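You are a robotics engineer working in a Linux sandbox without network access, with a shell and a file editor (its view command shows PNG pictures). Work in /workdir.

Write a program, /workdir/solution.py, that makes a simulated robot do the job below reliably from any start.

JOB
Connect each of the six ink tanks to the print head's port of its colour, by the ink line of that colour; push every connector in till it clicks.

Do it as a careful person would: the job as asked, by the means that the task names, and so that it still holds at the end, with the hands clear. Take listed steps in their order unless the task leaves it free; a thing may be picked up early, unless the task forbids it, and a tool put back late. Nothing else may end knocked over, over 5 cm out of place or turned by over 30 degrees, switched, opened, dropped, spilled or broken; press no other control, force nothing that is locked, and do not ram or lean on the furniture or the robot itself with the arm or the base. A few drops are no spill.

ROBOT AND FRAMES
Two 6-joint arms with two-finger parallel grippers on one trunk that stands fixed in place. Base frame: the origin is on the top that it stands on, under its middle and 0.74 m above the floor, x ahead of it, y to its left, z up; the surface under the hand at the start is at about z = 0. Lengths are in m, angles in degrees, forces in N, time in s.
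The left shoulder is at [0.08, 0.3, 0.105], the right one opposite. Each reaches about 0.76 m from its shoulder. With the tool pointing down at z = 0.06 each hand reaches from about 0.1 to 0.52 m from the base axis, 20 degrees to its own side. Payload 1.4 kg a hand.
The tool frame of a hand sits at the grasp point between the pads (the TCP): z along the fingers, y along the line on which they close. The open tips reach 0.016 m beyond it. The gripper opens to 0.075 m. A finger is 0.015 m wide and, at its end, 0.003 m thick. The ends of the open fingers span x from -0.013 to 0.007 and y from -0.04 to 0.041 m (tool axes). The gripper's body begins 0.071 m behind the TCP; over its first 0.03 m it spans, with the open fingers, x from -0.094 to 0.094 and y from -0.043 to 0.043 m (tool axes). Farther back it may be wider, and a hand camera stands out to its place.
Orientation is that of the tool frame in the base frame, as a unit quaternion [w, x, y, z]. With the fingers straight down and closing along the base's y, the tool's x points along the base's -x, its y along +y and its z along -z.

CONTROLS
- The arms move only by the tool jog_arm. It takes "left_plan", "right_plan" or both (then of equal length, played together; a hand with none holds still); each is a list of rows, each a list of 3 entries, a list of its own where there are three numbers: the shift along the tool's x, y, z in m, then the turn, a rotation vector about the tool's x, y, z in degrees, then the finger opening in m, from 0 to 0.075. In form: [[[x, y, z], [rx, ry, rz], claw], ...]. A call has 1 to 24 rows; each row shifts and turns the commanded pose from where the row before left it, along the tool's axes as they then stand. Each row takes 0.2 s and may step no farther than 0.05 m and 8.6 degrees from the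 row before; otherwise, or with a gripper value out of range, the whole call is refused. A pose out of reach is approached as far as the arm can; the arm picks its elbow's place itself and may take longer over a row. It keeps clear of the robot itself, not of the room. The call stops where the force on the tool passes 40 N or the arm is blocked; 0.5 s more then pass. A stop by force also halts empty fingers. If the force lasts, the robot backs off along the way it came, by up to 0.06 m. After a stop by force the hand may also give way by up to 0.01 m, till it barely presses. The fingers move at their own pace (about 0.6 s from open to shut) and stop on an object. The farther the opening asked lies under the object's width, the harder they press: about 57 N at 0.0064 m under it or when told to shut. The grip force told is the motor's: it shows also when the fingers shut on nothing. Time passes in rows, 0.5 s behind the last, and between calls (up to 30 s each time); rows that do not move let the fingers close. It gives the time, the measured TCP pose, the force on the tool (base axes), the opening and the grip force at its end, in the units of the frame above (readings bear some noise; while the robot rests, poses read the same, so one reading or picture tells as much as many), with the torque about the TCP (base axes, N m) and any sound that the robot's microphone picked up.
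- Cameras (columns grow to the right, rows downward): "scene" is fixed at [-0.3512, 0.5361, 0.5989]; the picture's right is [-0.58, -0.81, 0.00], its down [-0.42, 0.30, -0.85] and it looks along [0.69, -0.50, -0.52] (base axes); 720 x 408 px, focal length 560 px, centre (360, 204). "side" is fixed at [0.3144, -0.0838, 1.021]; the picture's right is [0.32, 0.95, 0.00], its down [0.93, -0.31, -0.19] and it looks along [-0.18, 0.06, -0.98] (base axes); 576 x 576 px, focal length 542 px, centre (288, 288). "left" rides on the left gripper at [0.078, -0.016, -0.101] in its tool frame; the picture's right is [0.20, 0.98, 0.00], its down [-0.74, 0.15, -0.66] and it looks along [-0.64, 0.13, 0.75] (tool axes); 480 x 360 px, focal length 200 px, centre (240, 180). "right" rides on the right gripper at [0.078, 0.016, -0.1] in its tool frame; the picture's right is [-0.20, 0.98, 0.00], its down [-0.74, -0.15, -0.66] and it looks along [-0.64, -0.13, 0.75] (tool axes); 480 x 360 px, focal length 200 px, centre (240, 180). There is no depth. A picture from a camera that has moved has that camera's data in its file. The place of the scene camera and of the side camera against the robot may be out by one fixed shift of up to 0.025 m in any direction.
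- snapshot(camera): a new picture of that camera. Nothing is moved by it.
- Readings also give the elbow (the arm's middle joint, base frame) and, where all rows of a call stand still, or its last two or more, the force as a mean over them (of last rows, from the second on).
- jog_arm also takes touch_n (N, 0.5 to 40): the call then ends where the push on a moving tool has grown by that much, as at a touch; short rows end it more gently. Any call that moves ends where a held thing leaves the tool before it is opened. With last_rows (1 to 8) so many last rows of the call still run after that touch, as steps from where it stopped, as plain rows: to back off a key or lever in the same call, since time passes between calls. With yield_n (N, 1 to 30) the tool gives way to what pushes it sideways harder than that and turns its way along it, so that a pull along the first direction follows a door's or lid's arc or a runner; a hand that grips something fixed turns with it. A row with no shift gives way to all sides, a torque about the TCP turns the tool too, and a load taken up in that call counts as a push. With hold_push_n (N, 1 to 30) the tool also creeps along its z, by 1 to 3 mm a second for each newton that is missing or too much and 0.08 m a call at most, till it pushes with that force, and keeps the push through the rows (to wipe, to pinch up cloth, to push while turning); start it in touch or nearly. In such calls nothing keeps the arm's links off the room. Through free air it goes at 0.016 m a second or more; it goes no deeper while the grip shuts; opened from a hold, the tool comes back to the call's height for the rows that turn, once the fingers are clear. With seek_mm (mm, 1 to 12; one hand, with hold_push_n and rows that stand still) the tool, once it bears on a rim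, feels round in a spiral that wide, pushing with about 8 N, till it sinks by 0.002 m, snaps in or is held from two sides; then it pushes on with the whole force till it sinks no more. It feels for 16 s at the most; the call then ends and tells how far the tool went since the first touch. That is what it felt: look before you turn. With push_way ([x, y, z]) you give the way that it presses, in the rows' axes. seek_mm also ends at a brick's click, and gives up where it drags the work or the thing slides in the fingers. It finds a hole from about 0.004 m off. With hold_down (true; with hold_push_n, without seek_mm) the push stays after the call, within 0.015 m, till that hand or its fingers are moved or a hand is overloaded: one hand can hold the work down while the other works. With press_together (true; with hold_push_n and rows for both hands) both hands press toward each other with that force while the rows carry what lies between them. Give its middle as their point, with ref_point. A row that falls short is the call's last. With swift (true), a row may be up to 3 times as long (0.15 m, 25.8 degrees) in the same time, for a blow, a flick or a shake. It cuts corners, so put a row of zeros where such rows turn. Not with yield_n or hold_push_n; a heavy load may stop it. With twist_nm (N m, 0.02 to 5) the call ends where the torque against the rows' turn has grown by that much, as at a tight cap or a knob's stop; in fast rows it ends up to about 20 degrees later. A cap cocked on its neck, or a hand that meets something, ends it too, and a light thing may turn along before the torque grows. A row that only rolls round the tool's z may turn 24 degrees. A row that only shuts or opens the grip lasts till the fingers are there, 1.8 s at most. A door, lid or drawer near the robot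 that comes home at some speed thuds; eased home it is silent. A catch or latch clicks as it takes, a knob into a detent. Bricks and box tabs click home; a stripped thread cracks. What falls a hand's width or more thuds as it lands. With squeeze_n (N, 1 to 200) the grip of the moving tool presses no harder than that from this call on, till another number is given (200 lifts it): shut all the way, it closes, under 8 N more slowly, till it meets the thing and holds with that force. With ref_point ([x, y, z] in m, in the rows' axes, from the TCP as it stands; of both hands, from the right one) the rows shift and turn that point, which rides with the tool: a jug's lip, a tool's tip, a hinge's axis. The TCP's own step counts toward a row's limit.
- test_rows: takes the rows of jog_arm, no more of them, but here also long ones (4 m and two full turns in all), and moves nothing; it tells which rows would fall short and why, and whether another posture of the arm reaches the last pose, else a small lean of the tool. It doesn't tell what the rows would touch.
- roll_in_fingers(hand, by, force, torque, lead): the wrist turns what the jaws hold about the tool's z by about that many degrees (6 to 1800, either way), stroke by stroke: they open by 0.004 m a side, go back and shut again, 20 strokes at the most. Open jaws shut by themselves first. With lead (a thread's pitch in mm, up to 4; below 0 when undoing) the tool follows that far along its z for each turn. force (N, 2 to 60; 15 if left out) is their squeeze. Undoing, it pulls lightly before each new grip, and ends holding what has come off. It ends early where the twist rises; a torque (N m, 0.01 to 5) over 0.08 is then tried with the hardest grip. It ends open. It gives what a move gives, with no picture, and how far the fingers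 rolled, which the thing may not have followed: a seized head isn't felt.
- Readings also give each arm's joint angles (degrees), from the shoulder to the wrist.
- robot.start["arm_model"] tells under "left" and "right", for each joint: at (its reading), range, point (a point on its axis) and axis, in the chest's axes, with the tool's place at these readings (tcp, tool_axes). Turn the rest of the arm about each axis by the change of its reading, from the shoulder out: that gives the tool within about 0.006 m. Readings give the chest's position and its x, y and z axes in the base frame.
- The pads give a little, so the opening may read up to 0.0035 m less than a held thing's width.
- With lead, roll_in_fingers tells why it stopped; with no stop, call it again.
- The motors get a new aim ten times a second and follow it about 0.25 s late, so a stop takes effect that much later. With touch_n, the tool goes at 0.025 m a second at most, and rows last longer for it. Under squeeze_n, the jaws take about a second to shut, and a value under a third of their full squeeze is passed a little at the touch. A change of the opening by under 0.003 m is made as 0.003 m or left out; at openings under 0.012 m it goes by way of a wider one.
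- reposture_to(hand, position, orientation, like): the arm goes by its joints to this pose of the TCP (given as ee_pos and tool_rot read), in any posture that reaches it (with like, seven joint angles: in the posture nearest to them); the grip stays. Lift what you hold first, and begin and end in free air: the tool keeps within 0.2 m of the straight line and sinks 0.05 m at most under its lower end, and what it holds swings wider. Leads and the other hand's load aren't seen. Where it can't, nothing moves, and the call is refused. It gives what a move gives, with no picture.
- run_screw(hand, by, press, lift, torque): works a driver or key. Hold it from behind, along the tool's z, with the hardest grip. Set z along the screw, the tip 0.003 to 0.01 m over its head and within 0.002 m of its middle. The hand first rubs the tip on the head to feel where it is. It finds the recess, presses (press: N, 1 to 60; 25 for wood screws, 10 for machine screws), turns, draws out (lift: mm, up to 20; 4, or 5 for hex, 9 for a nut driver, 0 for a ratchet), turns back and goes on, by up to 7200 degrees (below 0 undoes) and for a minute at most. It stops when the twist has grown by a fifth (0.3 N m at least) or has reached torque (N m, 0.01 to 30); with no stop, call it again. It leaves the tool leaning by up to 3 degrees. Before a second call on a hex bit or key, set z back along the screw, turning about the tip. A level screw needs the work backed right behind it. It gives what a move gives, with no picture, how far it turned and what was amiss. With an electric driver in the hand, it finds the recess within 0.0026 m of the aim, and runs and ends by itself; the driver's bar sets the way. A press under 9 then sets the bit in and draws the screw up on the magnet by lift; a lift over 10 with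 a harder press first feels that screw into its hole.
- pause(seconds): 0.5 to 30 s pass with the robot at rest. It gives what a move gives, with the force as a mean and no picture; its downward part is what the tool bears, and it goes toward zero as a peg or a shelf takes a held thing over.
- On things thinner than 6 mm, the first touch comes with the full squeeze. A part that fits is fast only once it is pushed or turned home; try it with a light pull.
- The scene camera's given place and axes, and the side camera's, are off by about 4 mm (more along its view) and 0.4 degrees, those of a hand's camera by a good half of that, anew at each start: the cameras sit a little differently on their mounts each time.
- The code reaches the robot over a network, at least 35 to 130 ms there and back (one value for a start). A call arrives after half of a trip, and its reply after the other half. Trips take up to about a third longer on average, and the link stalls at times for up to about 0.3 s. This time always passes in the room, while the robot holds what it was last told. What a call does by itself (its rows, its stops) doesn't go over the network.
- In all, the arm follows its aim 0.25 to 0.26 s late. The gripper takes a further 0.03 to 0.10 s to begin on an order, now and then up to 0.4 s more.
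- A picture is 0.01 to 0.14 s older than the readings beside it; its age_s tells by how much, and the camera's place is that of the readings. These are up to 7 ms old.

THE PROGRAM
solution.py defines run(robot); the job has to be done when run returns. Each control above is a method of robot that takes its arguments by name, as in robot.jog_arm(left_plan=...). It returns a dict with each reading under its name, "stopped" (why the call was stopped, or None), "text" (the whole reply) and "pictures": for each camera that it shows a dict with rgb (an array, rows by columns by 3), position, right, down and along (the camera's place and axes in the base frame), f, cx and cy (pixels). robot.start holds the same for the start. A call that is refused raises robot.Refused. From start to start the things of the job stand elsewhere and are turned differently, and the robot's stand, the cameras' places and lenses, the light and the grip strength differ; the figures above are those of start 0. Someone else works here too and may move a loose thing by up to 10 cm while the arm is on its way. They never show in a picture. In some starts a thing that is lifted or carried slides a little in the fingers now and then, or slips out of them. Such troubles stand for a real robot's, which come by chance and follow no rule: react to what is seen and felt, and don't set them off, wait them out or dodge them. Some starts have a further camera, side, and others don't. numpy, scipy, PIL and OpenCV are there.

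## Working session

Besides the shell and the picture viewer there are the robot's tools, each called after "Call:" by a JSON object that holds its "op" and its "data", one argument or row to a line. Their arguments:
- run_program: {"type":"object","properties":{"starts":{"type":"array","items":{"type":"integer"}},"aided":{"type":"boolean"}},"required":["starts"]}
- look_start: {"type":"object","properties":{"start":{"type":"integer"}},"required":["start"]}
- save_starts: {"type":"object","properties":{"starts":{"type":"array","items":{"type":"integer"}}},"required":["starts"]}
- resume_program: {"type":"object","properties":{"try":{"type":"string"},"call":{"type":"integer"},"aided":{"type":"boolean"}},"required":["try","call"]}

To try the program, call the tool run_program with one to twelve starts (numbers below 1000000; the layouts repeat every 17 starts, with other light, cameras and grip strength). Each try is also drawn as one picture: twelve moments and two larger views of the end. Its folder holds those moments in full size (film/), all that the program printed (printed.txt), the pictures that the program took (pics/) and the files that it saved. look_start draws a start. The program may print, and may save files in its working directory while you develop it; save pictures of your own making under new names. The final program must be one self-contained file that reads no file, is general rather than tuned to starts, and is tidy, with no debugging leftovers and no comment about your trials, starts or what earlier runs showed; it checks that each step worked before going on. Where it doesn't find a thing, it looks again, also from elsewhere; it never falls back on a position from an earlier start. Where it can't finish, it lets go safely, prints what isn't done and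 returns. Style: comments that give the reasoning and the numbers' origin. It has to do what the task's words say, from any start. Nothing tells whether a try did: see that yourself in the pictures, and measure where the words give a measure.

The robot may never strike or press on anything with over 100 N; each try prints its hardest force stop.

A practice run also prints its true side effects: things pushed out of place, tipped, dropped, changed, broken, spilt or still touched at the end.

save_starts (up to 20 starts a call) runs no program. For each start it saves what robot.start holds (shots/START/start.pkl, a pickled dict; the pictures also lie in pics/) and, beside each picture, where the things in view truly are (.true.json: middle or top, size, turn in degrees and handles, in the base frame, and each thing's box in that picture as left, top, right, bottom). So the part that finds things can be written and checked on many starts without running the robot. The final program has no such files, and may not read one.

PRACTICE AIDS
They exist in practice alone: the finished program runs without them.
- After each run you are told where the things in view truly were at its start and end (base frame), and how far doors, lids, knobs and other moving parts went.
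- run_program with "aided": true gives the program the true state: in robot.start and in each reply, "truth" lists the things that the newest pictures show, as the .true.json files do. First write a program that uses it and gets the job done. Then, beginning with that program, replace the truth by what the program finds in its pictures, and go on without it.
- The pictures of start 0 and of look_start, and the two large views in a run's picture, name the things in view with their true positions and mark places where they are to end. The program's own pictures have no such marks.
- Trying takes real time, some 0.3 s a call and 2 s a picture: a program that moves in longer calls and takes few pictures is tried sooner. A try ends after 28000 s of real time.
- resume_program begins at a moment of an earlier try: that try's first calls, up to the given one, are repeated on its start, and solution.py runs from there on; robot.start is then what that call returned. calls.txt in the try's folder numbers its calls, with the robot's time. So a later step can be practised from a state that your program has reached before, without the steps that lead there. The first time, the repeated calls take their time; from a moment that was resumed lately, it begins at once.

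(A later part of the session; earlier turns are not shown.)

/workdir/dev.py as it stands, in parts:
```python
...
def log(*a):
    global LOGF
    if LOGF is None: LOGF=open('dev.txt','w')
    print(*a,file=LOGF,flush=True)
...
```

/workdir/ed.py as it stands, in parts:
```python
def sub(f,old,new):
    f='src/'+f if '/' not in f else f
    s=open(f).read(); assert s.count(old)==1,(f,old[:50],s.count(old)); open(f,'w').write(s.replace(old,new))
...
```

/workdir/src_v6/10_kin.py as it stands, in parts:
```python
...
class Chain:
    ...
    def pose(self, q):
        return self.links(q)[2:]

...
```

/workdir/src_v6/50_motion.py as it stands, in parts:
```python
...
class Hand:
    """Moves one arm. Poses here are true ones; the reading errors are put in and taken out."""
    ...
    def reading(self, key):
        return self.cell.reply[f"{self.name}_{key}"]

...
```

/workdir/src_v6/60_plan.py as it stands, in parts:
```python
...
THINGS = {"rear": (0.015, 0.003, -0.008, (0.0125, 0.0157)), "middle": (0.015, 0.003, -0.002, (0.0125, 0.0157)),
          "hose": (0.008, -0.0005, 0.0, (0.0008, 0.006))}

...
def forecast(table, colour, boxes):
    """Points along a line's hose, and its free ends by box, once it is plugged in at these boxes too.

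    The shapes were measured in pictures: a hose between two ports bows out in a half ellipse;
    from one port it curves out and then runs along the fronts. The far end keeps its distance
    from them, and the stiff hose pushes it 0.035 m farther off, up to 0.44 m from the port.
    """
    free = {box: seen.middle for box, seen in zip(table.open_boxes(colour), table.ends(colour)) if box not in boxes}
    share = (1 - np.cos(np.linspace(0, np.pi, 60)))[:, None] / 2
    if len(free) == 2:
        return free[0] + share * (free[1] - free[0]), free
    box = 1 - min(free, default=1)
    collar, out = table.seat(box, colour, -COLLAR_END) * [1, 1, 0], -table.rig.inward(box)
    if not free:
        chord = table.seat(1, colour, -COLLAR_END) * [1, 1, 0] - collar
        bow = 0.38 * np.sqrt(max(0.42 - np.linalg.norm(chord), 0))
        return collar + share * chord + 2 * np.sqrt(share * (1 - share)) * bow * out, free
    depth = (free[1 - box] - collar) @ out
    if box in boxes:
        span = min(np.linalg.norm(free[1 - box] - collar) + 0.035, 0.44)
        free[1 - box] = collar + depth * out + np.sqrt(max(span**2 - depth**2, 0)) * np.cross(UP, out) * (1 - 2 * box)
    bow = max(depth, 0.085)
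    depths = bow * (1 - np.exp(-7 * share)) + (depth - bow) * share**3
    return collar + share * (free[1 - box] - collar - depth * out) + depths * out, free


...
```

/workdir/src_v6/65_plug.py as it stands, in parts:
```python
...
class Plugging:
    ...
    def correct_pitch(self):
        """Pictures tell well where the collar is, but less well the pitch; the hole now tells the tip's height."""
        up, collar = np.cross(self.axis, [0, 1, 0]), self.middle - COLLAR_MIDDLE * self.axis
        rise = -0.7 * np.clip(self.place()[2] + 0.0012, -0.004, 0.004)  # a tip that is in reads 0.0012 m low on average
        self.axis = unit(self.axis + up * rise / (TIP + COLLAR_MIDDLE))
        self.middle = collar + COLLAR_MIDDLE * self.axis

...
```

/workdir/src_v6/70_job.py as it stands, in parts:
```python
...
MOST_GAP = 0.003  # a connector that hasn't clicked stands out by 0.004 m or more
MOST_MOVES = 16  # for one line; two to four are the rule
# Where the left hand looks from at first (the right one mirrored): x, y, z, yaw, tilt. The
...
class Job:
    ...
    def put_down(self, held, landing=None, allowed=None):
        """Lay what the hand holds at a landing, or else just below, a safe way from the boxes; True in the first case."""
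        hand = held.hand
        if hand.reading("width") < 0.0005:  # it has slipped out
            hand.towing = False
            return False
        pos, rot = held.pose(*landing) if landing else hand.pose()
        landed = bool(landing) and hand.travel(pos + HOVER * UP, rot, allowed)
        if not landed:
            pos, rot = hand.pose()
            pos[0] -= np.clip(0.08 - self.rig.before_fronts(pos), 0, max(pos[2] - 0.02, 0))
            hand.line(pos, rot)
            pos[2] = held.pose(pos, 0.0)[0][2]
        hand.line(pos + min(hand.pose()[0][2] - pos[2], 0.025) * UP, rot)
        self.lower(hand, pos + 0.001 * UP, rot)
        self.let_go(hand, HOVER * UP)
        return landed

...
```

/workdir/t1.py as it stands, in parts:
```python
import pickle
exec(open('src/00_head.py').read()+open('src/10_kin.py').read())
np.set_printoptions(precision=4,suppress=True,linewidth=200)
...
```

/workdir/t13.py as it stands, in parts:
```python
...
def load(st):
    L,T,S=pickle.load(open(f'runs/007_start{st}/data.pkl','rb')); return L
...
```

View /workdir/viz/a.png

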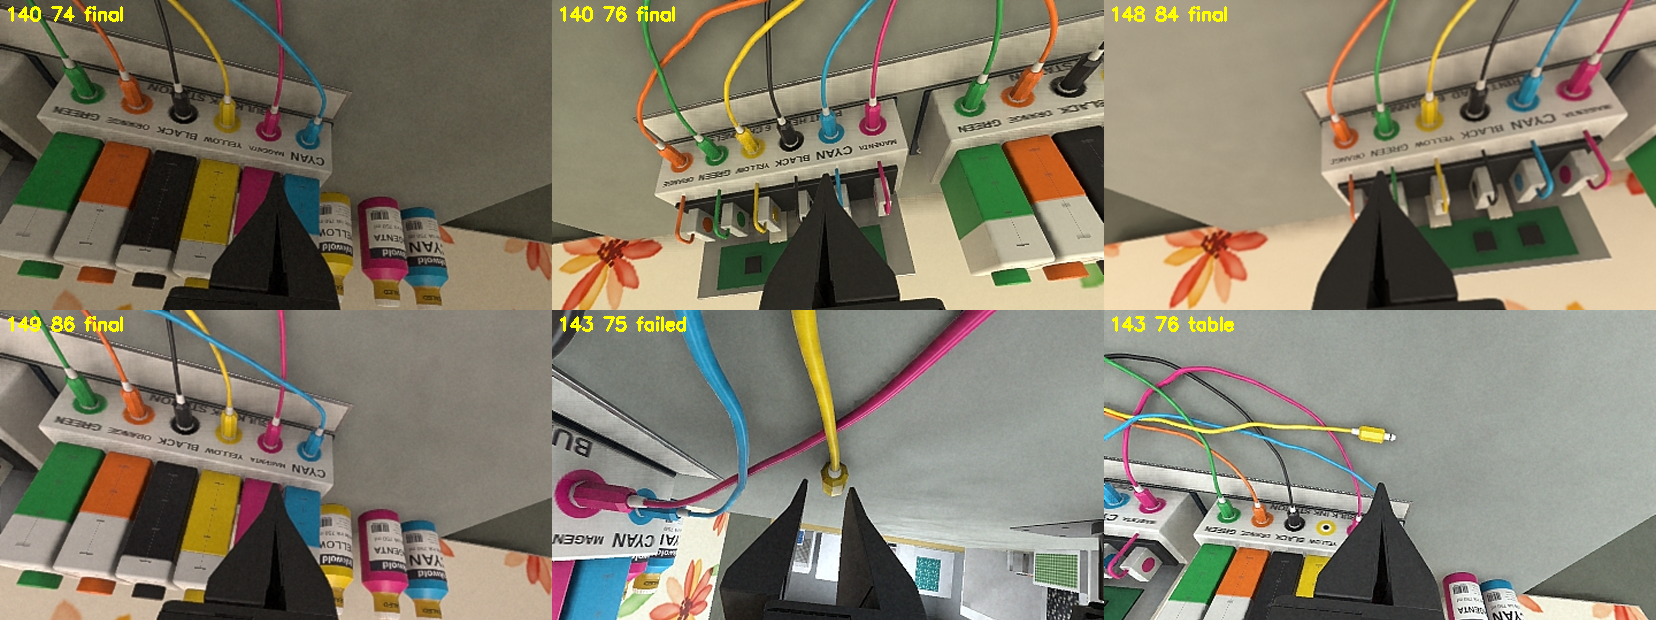

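```bash
cd /workdir && cat src/10_kin.py src/20_calib.py src/30_ports.py
```

```text
# --------------------------------------------------------------------------- geometry

UP = np.array([0.0, 0.0, 1.0])
SIDE = {"left": 1, "right": -1}


def unit(v):
    return v / np.linalg.norm(v, axis=-1, keepdims=True)


def wrap(angle):
    return (angle + np.pi) % (2 * np.pi) - np.pi


def level(angle):
    """The horizontal unit vector(s) at this heading."""
    return np.stack([np.cos(angle), np.sin(angle), np.zeros_like(angle)], -1)


def heading_of(v):
    return np.arctan2(v[..., 1], v[..., 0])


def about(axis, angle):
    """Rotation matrices about the coordinate axis 0, 1 or 2."""
    c, s = np.cos(angle), np.sin(angle)
    m = np.zeros(np.shape(angle) + (3, 3))
    i, j = (axis + 1) % 3, (axis + 2) % 3
    m[..., axis, axis] = 1
    m[..., i, i], m[..., i, j], m[..., j, i], m[..., j, j] = c, -s, s, c
    return m


def turn(rotvec):
    return cv2.Rodrigues(np.asarray(rotvec, float))[0]


def rotvec_of(matrix):
    return Rotation.from_matrix(matrix).as_rotvec()


def tool_rot(yaw, tilt):
    """Fingers down, then swung forward by tilt toward the heading yaw; the camera trails."""
    yaw, tilt = np.broadcast_arrays(yaw, tilt)
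    return about(2, yaw) @ about(1, np.pi - tilt)


def yaw_tilt(rot):
    return heading_of(rot[:, 1]) - np.pi / 2, np.arctan2(-rot[2, 0], -rot[2, 2])


class Chain:
    """One arm in closed form, with its sizes taken from the robot's own arm model.

    Joints (rad): base yaw, shoulder, elbow, wrist pitch, wrist yaw, roll. All methods
    take any number of poses at once.
    """

    def __init__(self, model, chest):
        point = np.array(model["point"]) + chest
        at = np.radians(model["at"])
        limits = np.radians(model["range"])
        axes = np.array(model["tool_axes"]).T
        self.base = np.r_[point[0, :2], 0.0]
        self.shoulder = np.array([np.hypot(*(point[1] - point[0])[:2]), 0.0, point[1, 2]])
        fore = point[4] - point[3]
        self.upper, self.fore = np.linalg.norm(point[3] - point[1]), np.linalg.norm(fore)
        self.crook = at[1] + at[3] - np.arctan2(np.hypot(*fore[:2]), fore[2])
        wrist = point[6] + axes[:, 2] * ((point[5] - point[6]) @ axes[:, 2])
        self.palm = np.linalg.norm(wrist - point[4])
        self.tcp = axes.T @ (np.array(model["tcp"]) + chest - wrist)
        limits[4 + 1] -= np.pi / 2  # the wrist yaw reads 90 degrees when straight
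        limits[0] = np.abs(limits[0]).min() * np.array([-1, 1])
        self.low, self.high = limits[[0, 1, 3, 4, 5, 6]].T

    def links(self, q):
        """Points on the six joint axes, those axes, and the tool's position and rotation."""
        q = np.moveaxis(np.asarray(q), -1, 0)
        base = about(2, q[0])
        forearm = base @ about(1, q[1] + q[2] - self.crook)
        palm = base @ about(1, q[1] + q[2] + q[3])
        rot = palm @ about(0, q[4]) @ about(2, q[5])
        shoulder = self.base + base @ self.shoulder
        elbow = shoulder + self.upper * (base @ about(1, q[1]))[..., 2]
        pitch = elbow + self.fore * forearm[..., 2]
        wrist = pitch + self.palm * palm[..., 2]
        points = np.stack([self.base + 0 * wrist, shoulder, elbow, pitch, wrist, wrist], -2)
        axes = np.stack([base[..., 2]] + [base[..., 1]] * 3 + [palm[..., 0], rot[..., 2]], -2)
        return points, axes, wrist + rot @ self.tcp, rot

    def pose(self, q):
        return self.links(q)[2:]

    def joints(self, pos, rot):
        """The joint angles for a tool pose; out of reach the elbow comes out of its range."""
        wrist = pos - rot @ self.tcp - self.base
        yaw = heading_of(wrist)
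        local = about(2, -yaw) @ rot
        total = np.arctan2(local[..., 0, 2], local[..., 2, 2]) % (2 * np.pi)
        wrist_yaw = -np.arcsin(np.clip(local[..., 1, 2], -1, 1))
        roll = np.arctan2(local[..., 1, 0], local[..., 1, 1])
        out = np.hypot(wrist[..., 0], wrist[..., 1]) - self.shoulder[0] - self.palm * np.sin(total)
        up = wrist[..., 2] - self.shoulder[2] - self.palm * np.cos(total)
        cos = (out**2 + up**2 - self.upper**2 - self.fore**2) / (2 * self.upper * self.fore)
        bend = np.where(cos < 1, np.arccos(np.clip(cos, -1, 1)), -1.0)
        shoulder = np.arctan2(out, up) - np.arctan2(
            self.fore * np.sin(bend), self.upper + self.fore * np.cos(bend))
        elbow = bend + self.crook
        return np.stack([yaw, shoulder, elbow, total - shoulder - elbow, wrist_yaw, roll], -1)

    def slack(self, q):
        """How far the tightest joint is from its stop; a nearly straight elbow counts too."""
        to_stop = np.minimum(q - self.low, self.high - q).min(-1)
        return np.minimum(to_stop, q[..., 2] - self.crook - np.radians(20))

    def jacobian(self, q, point):
        """6 x 6: the motion and the turn of a point on the tool for each joint."""
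        points, axes, _, _ = self.links(q)
        return np.vstack([np.cross(axes, point - points).T, axes.T])

    def weight_torques(self, q):
        """Gravity's torque on each joint, from rough link masses; only its pattern matters."""
        points, axes, pos, rot = self.links(q)
        centres = np.stack([(points[1] + points[2]) / 2, (points[2] + points[3]) / 2, points[4],
                            points[4], pos + rot @ [-0.04, 0, -0.08]])
        weights = -9.81 * np.outer([1.2, 0.9, 0.4, 0.4, 0.6], UP)
        moments = np.cross(centres[None] - points[:, None], weights[None])
        carried = np.triu(np.ones((6, 5)), -1)
        return np.einsum("jkd,jd,jk->j", moments, axes, carried)
# --------------------------------------------------------------------------- self-calibration

PORT_PITCH = 0.046   # centre to centre, on both boxes; measured in pictures
PORT_Z = 0.040       # height of the ports over the table
NEAREST_FRONT = 0.41  # x of the boxes' fronts, to be safe until they are measured
RING_OUT, RING_IN = 0.0140, 0.0080  # radii of the coloured ring round a port

# What the motors' readings miss, joint by joint, as mean and spread in degrees: a fixed offset,
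# and the give per N m of load. The last row is the camera's seat on its mount (mm, degrees).
ERROR_MEAN = np.array([[0.0] * 6, [0.06, 0.06, 0.06, 0.25, 0.25, 0.25], [0.0] * 6])
ERROR_SPREAD = np.array([[2.0] * 6, [0.01, 0.05, 0.1, 0.3, 0.4, 0.4], [3.0, 3.0, 3.0, 0.3, 0.3, 0.3]])
ERROR_UNIT = np.array([[np.pi / 180] * 6] * 2 + [[0.001] * 3 + [np.pi / 180] * 3])
PLAY = np.radians([0.15, 0.1, 0.1, 0.2, 0.3, 0.5])  # what differs from one picture to the next
FINGERTIP = np.array([0.0053, 0.0, 0.016])          # the apex that shut fingers show to their camera; tool axes


def camera_axes(picture):
    axes = np.array([picture["right"], picture["down"], picture["along"]]).T
    return Rotation.from_matrix(axes).as_matrix()


def read_pose(reply, hand):
    w, x, y, z = reply[hand + "_tool_rot"]
    return np.array(reply[hand + "_ee_pos"]), Rotation.from_quat([x, y, z, w]).as_matrix()


class Arm:
    """An arm's chain, its camera's mount and the estimate of its reading errors."""

    def __init__(self, start, hand):
        self.hand = hand
        self.chain = Chain(start["arm_model"][hand], np.array(start["chest position"]))
        pos, rot = read_pose(start, hand)
        picture = start["pictures"][hand]
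        self.mount_pos = rot.T @ (np.array(picture["position"]) - pos)
        self.mount_rot = rot.T @ camera_axes(picture)
        self.errors = ERROR_MEAN * ERROR_UNIT
        self.fingertip = None  # where the camera sees the apex of the shut fingers, in its own axes

    def error_terms(self, q):
        return np.array([np.ones(6), self.chain.weight_torques(q)])

    def joint_error(self, q):
        return (self.error_terms(q) * self.errors[:2]).sum(0)

    def true_joints(self, read_q):
        return read_q + self.joint_error(read_q)

    def read_joints(self, true_q):
        """What the motors must read for the arm to truly stand at these angles."""
        return true_q - self.joint_error(true_q - self.joint_error(true_q))

    def camera_in_tool(self):
        return self.mount_pos + self.errors[2, :3], turn(self.errors[2, 3:]) @ self.mount_rot

    def measure_fingertip(self, shots):
        """Shut fingers are the one dark wedge that stays put in all pictures of their hand."""
        expected = (FINGERTIP - self.mount_pos) @ self.mount_rot
        centre, scale = shots[0].centre, shots[0].f / expected[2]
        left, top = np.round(centre + scale * expected[:2]).astype(int) - [20, 12]
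        light = np.percentile([shot.rgb[top:top + 32, left:left + 41].max(2) for shot in shots], 80, axis=0)
        dark = light < (light.min() + np.median(light[:8])) / 2
        above = np.flatnonzero(dark.sum(1) < 3)
        if len(above) and 3 < above[-1] < 22:
            column = np.nonzero(dark[above[-1] + 1:above[-1] + 6])[1].mean()
            self.fingertip = np.r_[([left + column, top + above[-1] + 0.5] - centre) / scale, expected[2]]

    def fingertip_rows(self):
        """How far the ray to the fingers' apex misses it, in pixels of 0.0005 m, and the slopes by the camera's seat."""
        pos, rot = self.camera_in_tool()
        ray = rot @ self.fingertip
        across = (np.eye(3) - np.outer(unit(ray), unit(ray))) / 0.0005
        return across @ (FINGERTIP - pos - ray), across @ np.hstack([np.eye(3), np.cross(np.eye(3), ray).T])


class Shot:
    """A hand camera's picture with the best estimate of where it was taken from."""

    def __init__(self, arm, picture, opening):
        self.arm, self.opening = arm, opening
        self.rgb = np.ascontiguousarray(picture["rgb"], dtype=np.uint8)
        self.f = picture["f"]
        self.centre = np.array([picture["cx"], picture["cy"]]) - 0.5
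        rot = camera_axes(picture) @ arm.mount_rot.T
        self.q = arm.chain.joints(np.array(picture["position"]) - rot @ arm.mount_pos, rot)
        self.terms = arm.error_terms(self.q)
        self.rings = []  # (box, slot, pixel, 2 x 2 weight)
        self.place()

    def place(self, play=0.0):
        self.true_q = self.q + (self.terms * self.arm.errors[:2]).sum(0) + play
        self.tool_pos, self.tool_rot = self.arm.chain.pose(self.true_q)
        pos, rot = self.arm.camera_in_tool()
        self.pos, self.rot = self.tool_pos + self.tool_rot @ pos, self.tool_rot @ rot

    def from_tool(self, points):
        return self.tool_pos + points @ self.tool_rot.T

    def depth(self, points):
        return (points - self.pos) @ self.rot[:, 2]

    def project(self, points):
        local = (points - self.pos) @ self.rot
        return self.centre + self.f * local[..., :2] / np.maximum(local[..., 2:], 1e-3)

    def rays(self, pixels):
        xy = (np.asarray(pixels, float) - self.centre) / self.f
        return np.concatenate([xy, np.ones_like(xy[..., :1])], -1) @ self.rot.T

    def on_plane(self, pixels, point, normal):
        rays = self.rays(pixels)
        return self.pos + rays * (((point - self.pos) @ normal) / (rays @ normal))[..., None]

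    def inside(self, pixels, border=0):
        height, width = self.rgb.shape[:2]
        return ((pixels >= border) & (pixels <= [width - 1 - border, height - 1 - border])).all(-1)

    def slope(self, point):
        """2 x 3: how a point's pixel moves with the point."""
        x, y, z = (point - self.pos) @ self.rot
        return self.f / z * np.array([[1, 0, -x / z], [0, 1, -y / z]]) @ self.rot.T

    def camera_slope(self, point):
        """2 x 6: how a point's pixel moves with a shift and a turn of the camera."""
        slope = self.slope(point)
        return np.hstack([-slope, np.cross(slope, point - self.pos)])


def sample(image, pixels, outside=0.0):
    """Bilinear values of an image at any array of pixels."""
    grid = np.clip(pixels, -9, 9999).astype(np.float32).reshape(-1, pixels.shape[-2], 2)
    values = cv2.remap(image, grid, None, cv2.INTER_LINEAR, borderValue=(outside,) * 4)
    return values.reshape(pixels.shape[:-1] + image.shape[2:])


class Rig:
    """Both arms' errors and the two rows of ports, fitted to every picture that shows ports.

    Box 0 is the one on the robot's left, box 1 the one on its right; slots count from the
    left. A box is (x, y, yaw) of the middle of its row of ports.
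    """

    def __init__(self, start):
        self.arms = {hand: Arm(start, hand) for hand in SIDE}
        self.boxes = None
        self.colours = None  # [box][slot]
        self.tanks = None    # the box that carries the tanks
        self.shots = []

    def port(self, box, slot):
        x, y, yaw = self.boxes[box]
        return np.array([x, y, PORT_Z]) + (2.5 - slot) * PORT_PITCH * level(yaw + np.pi / 2)

    def inward(self, box):
        return level(self.boxes[box, 2])

    def before_fronts(self, points):
        """How far points lie on the robot's side of the boxes' fronts."""
        if self.boxes is None:
            return NEAREST_FRONT - points[..., 0]
        gaps = [(np.r_[self.boxes[box, :2], 0.0] - points) @ self.inward(box) for box in (0, 1)]
        return np.where(points[..., 1] > self.boxes[:, 1].mean(), *gaps)

    def ring_rows(self, shot):
        """Weighted pixel errors of a picture's rings, and their slopes by joints and unknowns."""
        first = 18 * (shot.arm.hand == "right")
        joints = shot.arm.chain.jacobian(shot.true_q, shot.pos)
        mount = np.kron(np.eye(2), shot.tool_rot)
        errors, by_joint, by_unknown = [], [], []
        for box, slot, pixel, weight in shot.rings:
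            port = self.port(box, slot)
            by_camera = weight @ shot.camera_slope(port)
            row = np.zeros((2, 42))
            row[:, first:first + 12] = np.hstack([by_camera @ joints * term for term in shot.terms])
            row[:, first + 12:first + 18] = by_camera @ mount
            swing = -(2.5 - slot) * PORT_PITCH * self.inward(box)
            row[:, 36 + 3 * box:39 + 3 * box] = weight @ shot.slope(port) @ np.c_[np.eye(3)[:, :2], swing]
            errors.append(weight @ (pixel - shot.project(port)))
            by_joint.append(by_camera @ joints)
            by_unknown.append(row)
        return np.concatenate(errors), np.vstack(by_joint), np.vstack(by_unknown)

    @staticmethod
    def own_play(errors, by_joint, play=PLAY):
        """A picture's own joint play, and a weight for each row that mutes stray rings."""
        weight = np.ones(len(errors))
        for _ in range(4):
            rows = by_joint * weight[:, None]
            found = np.linalg.solve(rows.T @ rows + np.diag(play**-2.0), rows.T @ (errors * weight))
            left = ((errors - by_joint @ found).reshape(-1, 2) ** 2).sum(1)
            weight = np.repeat((1 + left / 6) ** -0.5, 2)
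        return found, weight

    def settle(self, shot, play=PLAY):
        """Place one picture by the model and its own rings."""
        shot.place()
        if shot.rings:
            shot.place(self.own_play(*self.ring_rows(shot)[:2], play)[0])

    def solve(self, rounds=2):
        """Gauss-Newton over all pictures, each one's own play taken out."""
        arms = list(self.arms.values())
        mean, spread = np.tile((ERROR_MEAN * ERROR_UNIT).ravel(), 2), np.tile((ERROR_SPREAD * ERROR_UNIT).ravel(), 2)
        for _ in range(rounds):
            now = np.concatenate([arm.errors.ravel() for arm in arms])
            normal = np.diag(np.r_[spread**-2.0, np.ones(6)])
            pull = np.r_[(mean - now) / spread**2, np.zeros(6)]
            for arm, seat in zip(arms, (slice(12, 18), slice(30, 36))):
                if arm.fingertip is not None:
                    errors, rows = arm.fingertip_rows()
                    normal[seat, seat] += rows.T @ rows
                    pull[seat] += rows.T @ errors
            for shot in self.shots:
                shot.place()
                if shot.rings:
                    errors, by_joint, rows = self.ring_rows(shot)
                    weight = self.own_play(errors, by_joint)[1]
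                    errors, by_joint, rows = errors * weight, by_joint * weight[:, None], rows * weight[:, None]
                    information = np.linalg.inv(np.eye(len(errors)) + (by_joint * PLAY**2) @ by_joint.T)
                    normal += rows.T @ information @ rows
                    pull += rows.T @ information @ errors
            step = np.linalg.solve(normal, pull)
            for arm, change in zip(arms, step[:36].reshape(2, 3, 6)):
                arm.errors = arm.errors + change
            self.boxes = self.boxes + step[36:].reshape(2, 3)
        for shot in self.shots:
            self.settle(shot)
# --------------------------------------------------------------------------- seeing the ports

# Hue of each ink's colour in degrees, after white balance; black has none.
HUES = {"cyan": 201, "magenta": 331, "yellow": 49, "orange": 20, "green": 136}
COLOURS = list(HUES) + ["black"]


def hue_and_saturation(rgb):
    hsv = cv2.cvtColor(np.asarray(rgb, np.float32).reshape(-1, 1, 3), cv2.COLOR_RGB2HSV)
    return hsv[:, 0, 0].reshape(np.shape(rgb)[:-1]), hsv[:, 0, 1].reshape(np.shape(rgb)[:-1])


def colour_name(rgb):
    """The ink colour of a value that is given as a fraction of the white beside it."""
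    hue, _ = hue_and_saturation(rgb)
    if np.ptp(rgb) < 0.17:
        return "black"
    return min(HUES, key=lambda name: abs((hue - HUES[name] + 180) % 360 - 180))


def bullseyes(shot):
    """Whole port marks in a picture, wherever they are: (pixel, mean width in pixels, colour).

    In the smallest of the three channels every ink colour is dark, so each mark is a dark
    ring round a light disc round a dark dot.
    """
    big = cv2.resize(shot.rgb, None, fx=2, fy=2, interpolation=cv2.INTER_CUBIC)
    grey = big.min(2).astype(np.float32)
    white = cv2.blur(cv2.dilate(grey, np.ones((41, 41), np.uint8)), (21, 21))
    found = []
    for fraction in (0.55, 0.45, 0.68):
        dark = (grey < fraction * white).astype(np.uint8)
        outlines, tree = cv2.findContours(dark, cv2.RETR_TREE, cv2.CHAIN_APPROX_NONE)
        for outer, (_, _, child, _) in zip(outlines, tree[0] if outlines else []):
            if child < 0 or tree[0][child][2] < 0 or len(outer) < 40 or len(outlines[child]) < 16:
                continue
            middle, size, angle = cv2.fitEllipse(outer)
            inner_middle, inner_size, _ = cv2.fitEllipse(outlines[child])
            if (abs(-cv2.contourArea(outer, True) / (np.pi / 4 * np.prod(size)) - 1) > 0.03
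                    or not 0.45 < np.sqrt(np.prod(inner_size) / np.prod(size)) < 0.72
                    or np.hypot(*np.subtract(middle, inner_middle)) > 0.08 * min(size)):
                continue
            pixel = (np.array(inner_middle) - 0.5) / 2
            if any(np.hypot(*(pixel - other[0])) < 4 for other in found):
                continue
            circle = level(np.arange(24) * np.pi / 12)[:, :2] * size / 2 @ about(2, np.radians(angle))[:2, :2].T
            ring, face = (np.median(sample(big, (middle + k * circle)[None])[0], 0) for k in (0.8, 1.2))
            found.append((pixel, np.sqrt(np.prod(size)) / 2, colour_name(ring / np.maximum(face, 1))))
    return found


def find_boxes(rig, shots):
    """First places and colour order of the twelve ports; False unless all were seen."""
    marks = [(shot, *mark) for shot in shots for mark in bullseyes(shot)]
    if len(marks) < 24:
        return False
    # A mark's apparent area tells its depth, since the fronts face the robot.
    fronts = []
    for shot, pixel, width, _ in marks:
        ray = shot.rays(pixel)
        fronts.append(shot.pos[0] + ray[0] * shot.f * 2 * RING_OUT * np.sqrt(abs(ray[0])) / width)
    front = np.median(fronts)
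    across = np.array([1.0, 0.0, 0.0])
    spots = np.array([shot.on_plane(pixel, front * across, across) for shot, pixel, _, _ in marks])
    # The unfitted cameras scatter a port by up to about 0.03 m; ports of one colour are much
    # farther apart. So each colour gives two heaps, one on each box.
    heaps = {}
    for colour in COLOURS:
        left = [i for i, mark in enumerate(marks) if mark[3] == colour and abs(spots[i, 2] - PORT_Z) < 0.06]
        pair = []
        while left and len(pair) < 2:
            y = spots[left, 1]
            middle = y[np.argmax((np.abs(y[:, None] - y) < 0.025).sum(1))]
            pair.append([i for i in left if abs(spots[i, 1] - middle) < 0.045])
            left = [i for i in left if abs(spots[i, 1] - middle) > 0.08]
        if len(pair) < 2:
            return False
        for box, heap in enumerate(sorted(pair, key=lambda heap: -np.median(spots[heap, 1]))):
            heaps[box, colour] = heap
    # Each picture's own shift is taken out before the heaps are put in order.
    place = {key: np.median(spots[heap, 1]) for key, heap in heaps.items()}
    for _ in range(5):
        shift = {}
        for key, heap in heaps.items():
            for i in heap:
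                shift.setdefault(id(marks[i][0]), []).append(spots[i, 1] - place[key])
        place = {key: np.median([spots[i, 1] - np.median(shift[id(marks[i][0])]) for i in heap])
                 for key, heap in heaps.items()}
    order = [sorted(COLOURS, key=lambda colour: -place[box, colour]) for box in (0, 1)]
    rows = np.array([[place[box, colour] for colour in order[box]] for box in (0, 1)])
    if np.abs(np.diff(rows) + PORT_PITCH).max() > 0.4 * PORT_PITCH:
        return False
    rig.colours = order
    rig.boxes = np.array([[front, row.mean(), 0.0] for row in rows])
    for shot in shots:
        shot.rings = []
    for (box, colour), heap in heaps.items():
        for i in heap:
            marks[i][0].rings.append((box, order[box].index(colour), marks[i][1], np.eye(2) / 0.7))
    rig.shots = list(shots)
    rig.solve(8)
    for shot in shots:
        measure_rings(rig, shot)
    rig.solve(3)
    rig.tanks = max((0, 1), key=lambda box: ink_above(rig, box, shots))
    return True


def ink_above(rig, box, shots):
    """How coloured the front is 0.07 m over a box's ports: the tanks show their ink there."""
    inward, values = rig.inward(box), []
    for slot in range(6):
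        points = rig.port(box, slot) + 0.012 * inward + 0.07 * UP + np.outer(np.arange(-0.012, 0.013, 0.004), np.cross(UP, inward))
        for shot in shots:
            pixels = shot.project(points)
            if rig.colours[box][slot] != "black" and shot.inside(pixels).all():
                rgb = np.median(sample(shot.rgb, pixels[None])[0], 0)
                values.append(np.ptp(rgb) > 0.35 * rgb.max() and colour_name(rgb / rgb.max()) == rig.colours[box][slot])
    return np.mean(values or [0])


def steepest(profiles, radii, near, sign):
    """For each radial profile, the radius and height of its best step within 3 mm of near."""
    step = sign * (profiles[:, 8:] - profiles[:, :-8])
    middle = radii[4:-4]
    step = np.where(np.abs(middle - near) < 0.003, np.maximum(step, 0), 0)
    weight = np.maximum(step - 0.6 * step.max(1, keepdims=True), 0)
    return (weight * middle).sum(1) / (weight.sum(1) + 1e-9), step.max(1)


def ring_offset(shot, grey, middle, axes):
    """Where a ring lies in its face against this guess, from whatever part of its two edges shows.

    Returns the offset and its information matrix, or None.
    """
    spokes = level(np.arange(48) * np.pi / 24)[:, :2]
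    radii = np.arange(0.003, 0.0181, 0.00025)
    pixels = shot.project(middle + (spokes @ axes)[:, None] * radii[:, None])
    profiles = sample(grey, pixels)
    seen = shot.inside(pixels).all(1)
    if seen.sum() < 16:
        return None
    white = np.percentile(profiles[seen, -4], 80)
    ring = profiles[:, np.searchsorted(radii, (RING_IN + RING_OUT) / 2)]
    rows, misses = [], []
    for near, sign in ((RING_OUT, 1), (RING_IN, -1)):
        radius, height = steepest(profiles, radii, near, sign)
        good = seen & (height > 0.25 * white) & (ring < 0.6 * white)
        rows.append(spokes[good])
        misses.append(radius[good] - near)
    rows, misses = np.vstack(rows), np.concatenate(misses)
    if len(rows) < 30:
        return None
    grid = np.mgrid[-8:9, -8:9].reshape(2, -1).T * 0.0003
    offset = grid[np.argmax((np.abs(grid @ rows.T - misses) < 0.0005).sum(1))]
    for _ in range(3):
        fits = np.abs(rows @ offset - misses) < 0.0006
        if fits.sum() < 30:
            return None
        offset = np.linalg.lstsq(rows[fits], misses[fits], rcond=None)[0]
    return offset, rows[fits].T @ rows[fits] / 48


def measure_rings(rig, shot, play=PLAY):
    """Measure the rings that a picture shows, hidden in part or not, and place it by them."""
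    grey = shot.rgb.min(2).astype(np.float32)
    shift = np.zeros(2)
    for _ in range(2):
        shot.rings = []
        for box in (0, 1):
            axes = np.array([level(rig.boxes[box, 2] + np.pi / 2), UP])
            for slot in range(6):
                port = rig.port(box, slot)
                facing = unit(port - shot.pos) @ rig.inward(box)
                depth = shot.depth(port)
                if depth < 0.04 or facing < 0.35 or depth > 0.45 * facing or not shot.inside(shot.project(port)):
                    continue
                found = ring_offset(shot, grey, port, axes)
                if found is not None:
                    offset, information = found
                    to_face = np.linalg.inv(shot.slope(port) @ axes.T)
                    scale = shot.f / depth
                    # A whole ring is good to about 0.2 pixels.
                    weight = np.linalg.cholesky(information + 1e-6 * np.eye(2)).T @ to_face * scale * facing / 0.2
                    shot.rings.append((box, slot, shot.project(port + offset @ axes), weight))
        rig.settle(shot, play)
```

```bash
cd /workdir && sed '/^def fit_held/,/return \*pose(best)/d' src/40_connectors.py; python3 - <<'E'
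import pickle,glob,collections
c=collections.Counter()
for d in sorted(glob.glob('runs/01[678]_*')):
    for s in pickle.load(open(d+'/shots.pkl','rb'))['shots']:
        if s['tag'] in('hover','table','final'): c[round(s.get('opening',s.get('width',-1))*1e3,1)]+=1
print(sorted(c.items()))
E
```

```text
# --------------------------------------------------------------------------- seeing the connectors

# A connector is about round. Its parts from the hose to the tip, each as pairs of (place along
# the axis from the body's middle, radius) in mm; measured in close pictures.
INK, WHITE = 1, 2
PARTS = [(INK, [(-33, 2.0), (-24, 2.0)]), (WHITE, [(-24, 3.0), (-15, 3.4)]),
         (INK, [(-15, 5.0), (-12, 7.6), (13, 7.6), (15, 5.8)]), (WHITE, [(15, 3.4), (25, 3.4), (28.5, 1.8)])]
TIP, SPIGOT = 0.0285, 0.0135  # from the body's middle to the tip; the part that goes into a port
COLLAR_END = 0.024            # from the body's middle to where the hose begins
COLLAR_MIDDLE = 0.018         # and to the middle of what shows of the white collar
LYING_Z = 0.0075              # height of a lying connector's axis
CIRCLE = level(np.arange(16) * np.pi / 8)
RIMS = [np.concatenate([CIRCLE * radius + UP * along for along, radius in part]) / 1000 for _, part in PARTS]


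def outline(shot, middle, axis, part):
    """The pixels of one part's rims; their hull is what the picture shows of it."""
    across = unit(np.cross(axis, UP + [1e-3, 0, 0]))
    return shot.project(middle + RIMS[part] @ np.array([across, np.cross(axis, across), axis]))


def ramp(values, low, high):
    return np.clip((values - low) / (high - low), 0, 1)


class TableView:
    """A picture sorted into ink colours and white, judged against the grey of the table."""

    def __init__(self, rig, shot):
        self.shot = shot
        height, width = shot.rgb.shape[:2]
        rays = shot.rays(np.stack(np.meshgrid(np.arange(width), np.arange(height)), -1))
        self.depth = (shot.pos[2] - LYING_Z) / np.maximum(-rays[..., 2], 1e-3)
        self.spots = shot.pos + rays * self.depth[..., None]
        self.clear = self.beside_fingers()
        self.on_table = (self.clear & (rig.before_fronts(self.spots) > 0) & (self.spots[..., 0] > 0)
                         & (np.abs(self.spots[..., 1]) < 0.7) & (self.depth < 0.5))
        bare = self.on_table & (rig.before_fronts(self.spots) > 0.05)
        grey = np.median(shot.rgb[bare if bare.sum() > 2000 else self.clear], 0)
        relative = (shot.rgb / np.maximum(grey, 1)).astype(np.float32)
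        self.hue, self.saturation = hue_and_saturation(relative)
        # The hand's soft shadow is divided out, by the bare table's brightness round each pixel.
        light = relative.mean(2)
        plain = ((self.saturation < 0.15) & (np.abs(light - 0.92) < 0.28) & self.clear).astype(np.float32)
        shade = (cv2.blur(light * plain, (41, 41)) + 0.02) / (cv2.blur(plain, (41, 41)) + 0.02)
        self.relative = relative / shade[..., None]
        self.white = ramp(self.relative.min(2), 1.0, 1.4)
        self.inks = {colour: self.ink(colour) for colour in COLOURS}

    def other_ink(self, colour):
        return np.max([ink for other, ink in self.inks.items() if other != colour], 0)

    def evidence(self, colour):
        """For and against this ink and white, by pixel; another line's hose may hide either."""
        unhidden = 1 - 0.8 * self.other_ink(colour) * (1 - self.inks[colour])
        return [(self.inks[colour] - 0.5 * unhidden) * self.clear, (self.white - 0.35 * unhidden) * self.clear]

    def beside_fingers(self):
        """Pixels that the hand's own fingers and body leave free."""
        shot = self.shot
        free = np.ones(shot.rgb.shape[:2], np.uint8)
        for side in (1, -1):
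            corners = (FINGER_CORNERS + [0, shot.opening / 2, 0]) * [1, side, 1]
            cv2.fillConvexPoly(free, cv2.convexHull(shot.project(shot.from_tool(corners)).astype(np.int32)), 0)
        free[int(0.68 * len(free)):] = 0
        return cv2.erode(free, np.ones((5, 5), np.uint8)) > 0

    def ink(self, colour):
        """From 0 to 1: how much each pixel shows this ink's colour."""
        brightest = self.relative.max(2)
        if colour == "black":
            return ramp(brightest, 0.9, 0.55) * ramp(brightest * self.saturation, 0.3, 0.18)
        off = np.abs((self.hue - HUES[colour] + 180) % 360 - 180)
        tolerance = 14 if colour in ("orange", "yellow") else 30
        full = 0.5 if colour == "green" else 0.65
        return ramp(self.saturation, 0.12, full) * ramp(off, tolerance + 4, tolerance - 4) * ramp(brightest, 0.25, 0.45)


FINGER_CORNERS = np.array([[0.007, 0, 0.016], [-0.013, 0, 0.016], [0.007, 0.003, 0.016], [0.004, 0.012, -0.02],
                           [0.004, 0.036, -0.06], [0.004, 0, -0.06], [-0.09, 0, -0.06], [-0.09, 0.036, -0.06]])


class Matcher:
    """Scores connector poses against evidence for ink and for white in a window of a picture."""

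    def __init__(self, shot, evidence, middle):
        self.shot = shot
        reach = 0.05 * shot.f / max(shot.depth(middle), 0.05)
        self.zoom = np.clip(90 / reach, 1, 4)
        self.corner = shot.project(middle) - reach
        size = int(2 * reach * self.zoom)
        grid = np.stack(np.meshgrid(np.arange(size), np.arange(size)), -1) / self.zoom + self.corner
        self.evidence = [sample(layer.astype(np.float32), grid) for layer in evidence]

    def draw(self, middle, axis):
        labels = np.zeros(self.evidence[0].shape, np.uint8)
        eye = (self.shot.pos - middle) @ axis * 1000
        for i in np.argsort([-np.abs(np.clip(eye, part[0][0], part[-1][0]) - eye) for _, part in PARTS]):
            pixels = (outline(self.shot, middle, axis, i) - self.corner) * self.zoom
            hull = cv2.convexHull(np.round(np.clip(pixels, -2000, 2000) * 16).astype(np.int32))
            cv2.fillConvexPoly(labels, hull, PARTS[i][0], cv2.LINE_8, 4)
        return labels

    def sums(self, middle, axis):
        """For ink and for white: the evidence inside the drawn connector, and the area, in pixels."""
        labels = self.draw(middle, axis)
        masks = [labels == label for label in (INK, WHITE)]
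        return np.array([[layer[mask].sum(), mask.sum()] for layer, mask in zip(self.evidence, masks)]) / self.zoom**2

    def score(self, middle, axis):
        return self.sums(middle, axis)[:, 0].sum()


def climb(score, start, steps, halvings=3):
    """Pattern search: the values near start with the highest score."""
    best, top, steps = np.array(start, float), score(np.array(start, float)), np.array(steps, float)
    for _ in range(halvings + 1):
        for _ in range(8):
            before = top
            for move in np.vstack([steps, -steps]):
                tried = score(best + move)
                if tried > top:
                    best, top = best + move, tried
            if top == before:
                break
        steps = steps / 2
    return best, top


class Sighting:
    """A lying connector as one picture shows it."""

    def __init__(self, shot, colour, middle, heading, fit, lead):
        self.shot, self.colour, self.middle, self.heading = shot, colour, middle, heading
        self.fit = fit    # share of the drawn ink and white that the picture bears out
        self.lead = lead  # by how much it fits better than the other way round


def fit_lying(view, colour, spot, heading=None):
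    """The best-fitting lying connector near a spot, at about the given heading or at any."""
    shot = view.shot
    matcher = Matcher(shot, view.evidence(colour), spot)

    def score(values):
        return matcher.score(np.r_[values[:2], LYING_Z], level(values[2]))

    def refine(xy, heading):
        along, across = level(heading)[:2], level(heading + np.pi / 2)[:2]
        return climb(score, np.r_[xy, heading], [[*0.004 * along, 0], [*0.002 * across, 0], [0, 0, 0.16]])

    def hose_behind(values):
        """The share of ink along the best of several ways that the hose may leave the collar."""
        collar = np.r_[values[:2], LYING_Z - 0.002] - COLLAR_END * level(values[2])
        ways = level(values[2] + np.radians(np.arange(-30, 31, 6)))
        points = collar - ways[:, None] * np.arange(0.004, 0.03, 0.002)[:, None]
        return sample(view.inks[colour], shot.project(points)).mean(1).max()

    fixed = heading is not None
    if not fixed:
        heading = max(np.arange(12) * np.pi / 6, key=lambda angle: score(np.r_[spot[:2], angle]))
    best, top = refine(spot[:2], heading)
    lead = 0.0
    if not fixed:
        turned, turned_top = refine(best[:2] - 0.004 * level(best[2])[:2], best[2] + np.pi)
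        area = max(matcher.sums(np.r_[best[:2], LYING_Z], level(best[2]))[0, 1], 1)
        lead = (top - turned_top) / area + 0.15 * (hose_behind(best) - hose_behind(turned))
        best = best if lead > 0 else turned
    middle = np.r_[best[:2], LYING_Z]
    sums, areas = matcher.sums(middle, level(best[2])).T
    return Sighting(shot, colour, middle, wrap(best[2]), sums / np.maximum(areas, 1) + [0.5, 0.35], abs(lead))


def sightings(view, colours=COLOURS):
    """Every lying connector of these colours in a picture."""
    found = []
    for colour in colours:
        solid = ((view.inks[colour] > 0.5) & view.clear).astype(np.uint8)
        bridged = cv2.morphologyEx(solid, cv2.MORPH_CLOSE, cv2.getStructuringElement(cv2.MORPH_ELLIPSE, (13, 13)))
        solid |= bridged & cv2.dilate((view.other_ink(colour) > 0.5).astype(np.uint8), np.ones((3, 3), np.uint8))
        # Only a connector's body is as thick as this; a hose has under a third of its radius.
        radius = (cv2.distanceTransform(solid, cv2.DIST_L2, 5) - 0.5) * view.depth / view.shot.f
        count, blobs = cv2.connectedComponents(((radius > 0.0045) & view.on_table).astype(np.uint8))
        for blob in range(1, count):
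            inside = blobs == blob
            spots = view.spots[inside]
            if radius[inside].max() < 0.013 and np.ptp(spots, axis=0).max() < 0.08:
                found.append(fit_lying(view, colour, spots.mean(0)))
    return found


def fit_seated(view, colour, home, inward):
    """How far a connector stands out from its home in a port, and the share of its ink that shows."""
    matcher = Matcher(view.shot, view.evidence(colour), home)
    trials = [(*matcher.sums(home - gap * inward + aside * np.cross(UP, inward), inward)[0], gap)
              for gap in np.arange(-0.003, SPIGOT, 0.001) for aside in np.arange(-0.002, 0.0021, 0.001)]
    total, area, gap = max(trials)
    return gap, 0.5 + total / max(area, 1)


COLLAR, BODY = 1, 2


def rim_points(pixels, count):
    """Evenly spaced points round the hull of some pixels, with their outward normals."""
    hull = cv2.convexHull(pixels.astype(np.float32))[:, 0]
    hull = np.vstack([hull, hull[:1]])
    way = np.r_[0, np.cumsum(np.linalg.norm(np.diff(hull, axis=0), axis=1))]
    places = np.linspace(0, way[-1], count, endpoint=False)
    points = np.stack([np.interp(places, way, hull[:, i]) for i in (0, 1)], -1)
    along = unit(np.roll(points, -1, 0) - np.roll(points, 1, 0))
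    return points, np.stack([along[:, 1], -along[:, 0]], -1)


[(0.0, 1722)]
```

```bash
cd /workdir && python3 - <<'E'
from ed import *
sub('src/60_plan.py','(0.0008, 0.006)','(0.0003, 0.006)')
sub('src/70_job.py','''hand.reading("width") < 0.0005:  # it has slipped out''','''hand.reading("width") < 0.0003:  # it has slipped out''')
sub('src/65_plug.py','# a tip that is in reads 0.0012 m low on average','# in the hole it sinks by about 0.0012 m')
sub('src/70_job.py','MOST_MOVES = 16  # for one line; two to four are the rule','MOST_MOVES = 16  # for one line; it needs two, and one more for each end that is laid down anew')
sub('src/60_plan.py','The shapes were measured in pictures: a hose','The shapes are as measured in pictures: a hose')
sub('src/10_kin.py','limits[4 + 1] -=','limits[5] -=')
open('src/00_head.py','w').write('''"""Connects six ink tanks to the print head's ports of the same colour.

The arms are soft and their readings are degrees off, so everything is aimed by the hand cameras:

1. Both hands look at the ring marks round the twelve ports. One fit to these pictures gives the
   ports' places and colours together with the arms' reading errors.
2. The connectors on the table are found by colour and shape, and put in an order that keeps
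   plugged hoses off those that are still to be taken.
3. Each connector is taken with the fingers leaning forward; one that can't be taken like that
   is first laid down elsewhere. It is measured in the fingers, led into its port and pushed
   harder and harder till it clicks.
4. All twelve are looked at once more, and any that isn't home is pushed again or plugged anew.

Lengths are in m, angles in rad and forces in N, unless something else is said.
"""
import cv2
import numpy as np
from scipy.spatial.transform import Rotation
''')
E
cat dev.py; cat > drops.py <<'E'
# dev only: let go of the connector in mid-carry now and then, to try the recovery
_jog = Hand.jog
_state = {"rng": None, "drops": 0}
def _dropping_jog(self, rows, **options):
    import inspect
    stopped = _jog(self, rows, **options)
    if _state["rng"] is None:
        _state["rng"] = np.random.default_rng(int(self.cell.robot.start["pictures"]["left"]["rgb"].sum()))
    callers = [f.function for f in inspect.stack(0)[1:8]]
    if (self.towing and not stopped and _state["drops"] < 4 and self.reading("width") > 0.01
            and ("tow" in callers or "line_up" in callers) and _state["rng"].random() < 0.02):
        _state["drops"] += 1
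        for opening in (0.03, 0.03, 0.03, 0.0):
            _jog(self, [[[0, 0, 0], [0, 0, 0], opening]])
        log(' DROP', self.pose()[0], self.reading("width"), callers[:4])
        return "the held thing left the tool"
    return stopped
Hand.jog = _dropping_jog
E
./mk.sh drops.py
```

```text
# ---- dev helpers
import pickle, time
np.set_printoptions(precision=4,suppress=True,linewidth=220)
LOGF=None; SHOTS=[]
def log(*a):
    global LOGF
    if LOGF is None: LOGF=open('dev.txt','w')
    print(*a,file=LOGF,flush=True)
D=np.radians
TRUTH=[None]
def note_truth(r): TRUTH[0]=[t for t in r.get('truth',[]) if 'connector' in t['name']]
def tag(t,**k): SHOTS[-1].update(tag=t,**k)
def keep(shot,tag,**extra):
    SHOTS.append(dict(truth=getattr(shot,'truth',None),tag=tag,hand=shot.arm.hand,rgb=shot.rgb,f=shot.f,centre=shot.centre,q=shot.q,opening=shot.opening,pos=shot.pos,rot=shot.rot,tool_pos=shot.tool_pos,tool_rot=shot.tool_rot,**extra))
def save_shots(cell):
    pickle.dump(dict(shots=SHOTS,start=cell.robot.start,errors={h:a.errors for h,a in cell.rig.arms.items()},boxes=cell.rig.boxes,colours=cell.rig.colours),open('shots.pkl','wb'))
def extras(r): return {k:v for k,v in r.items() if not k.startswith(('left_','right_','chest','text','pictures','stopped','time_s','truth')) and 'joints allow' not in k}
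def conns(truth): return [t for t in truth if 'connector' in t['name']]

_look=Hand.look
def _look2(self):
    s=_look(self); s.truth=TRUTH[0]; return s
Hand.look=_look2
built
```

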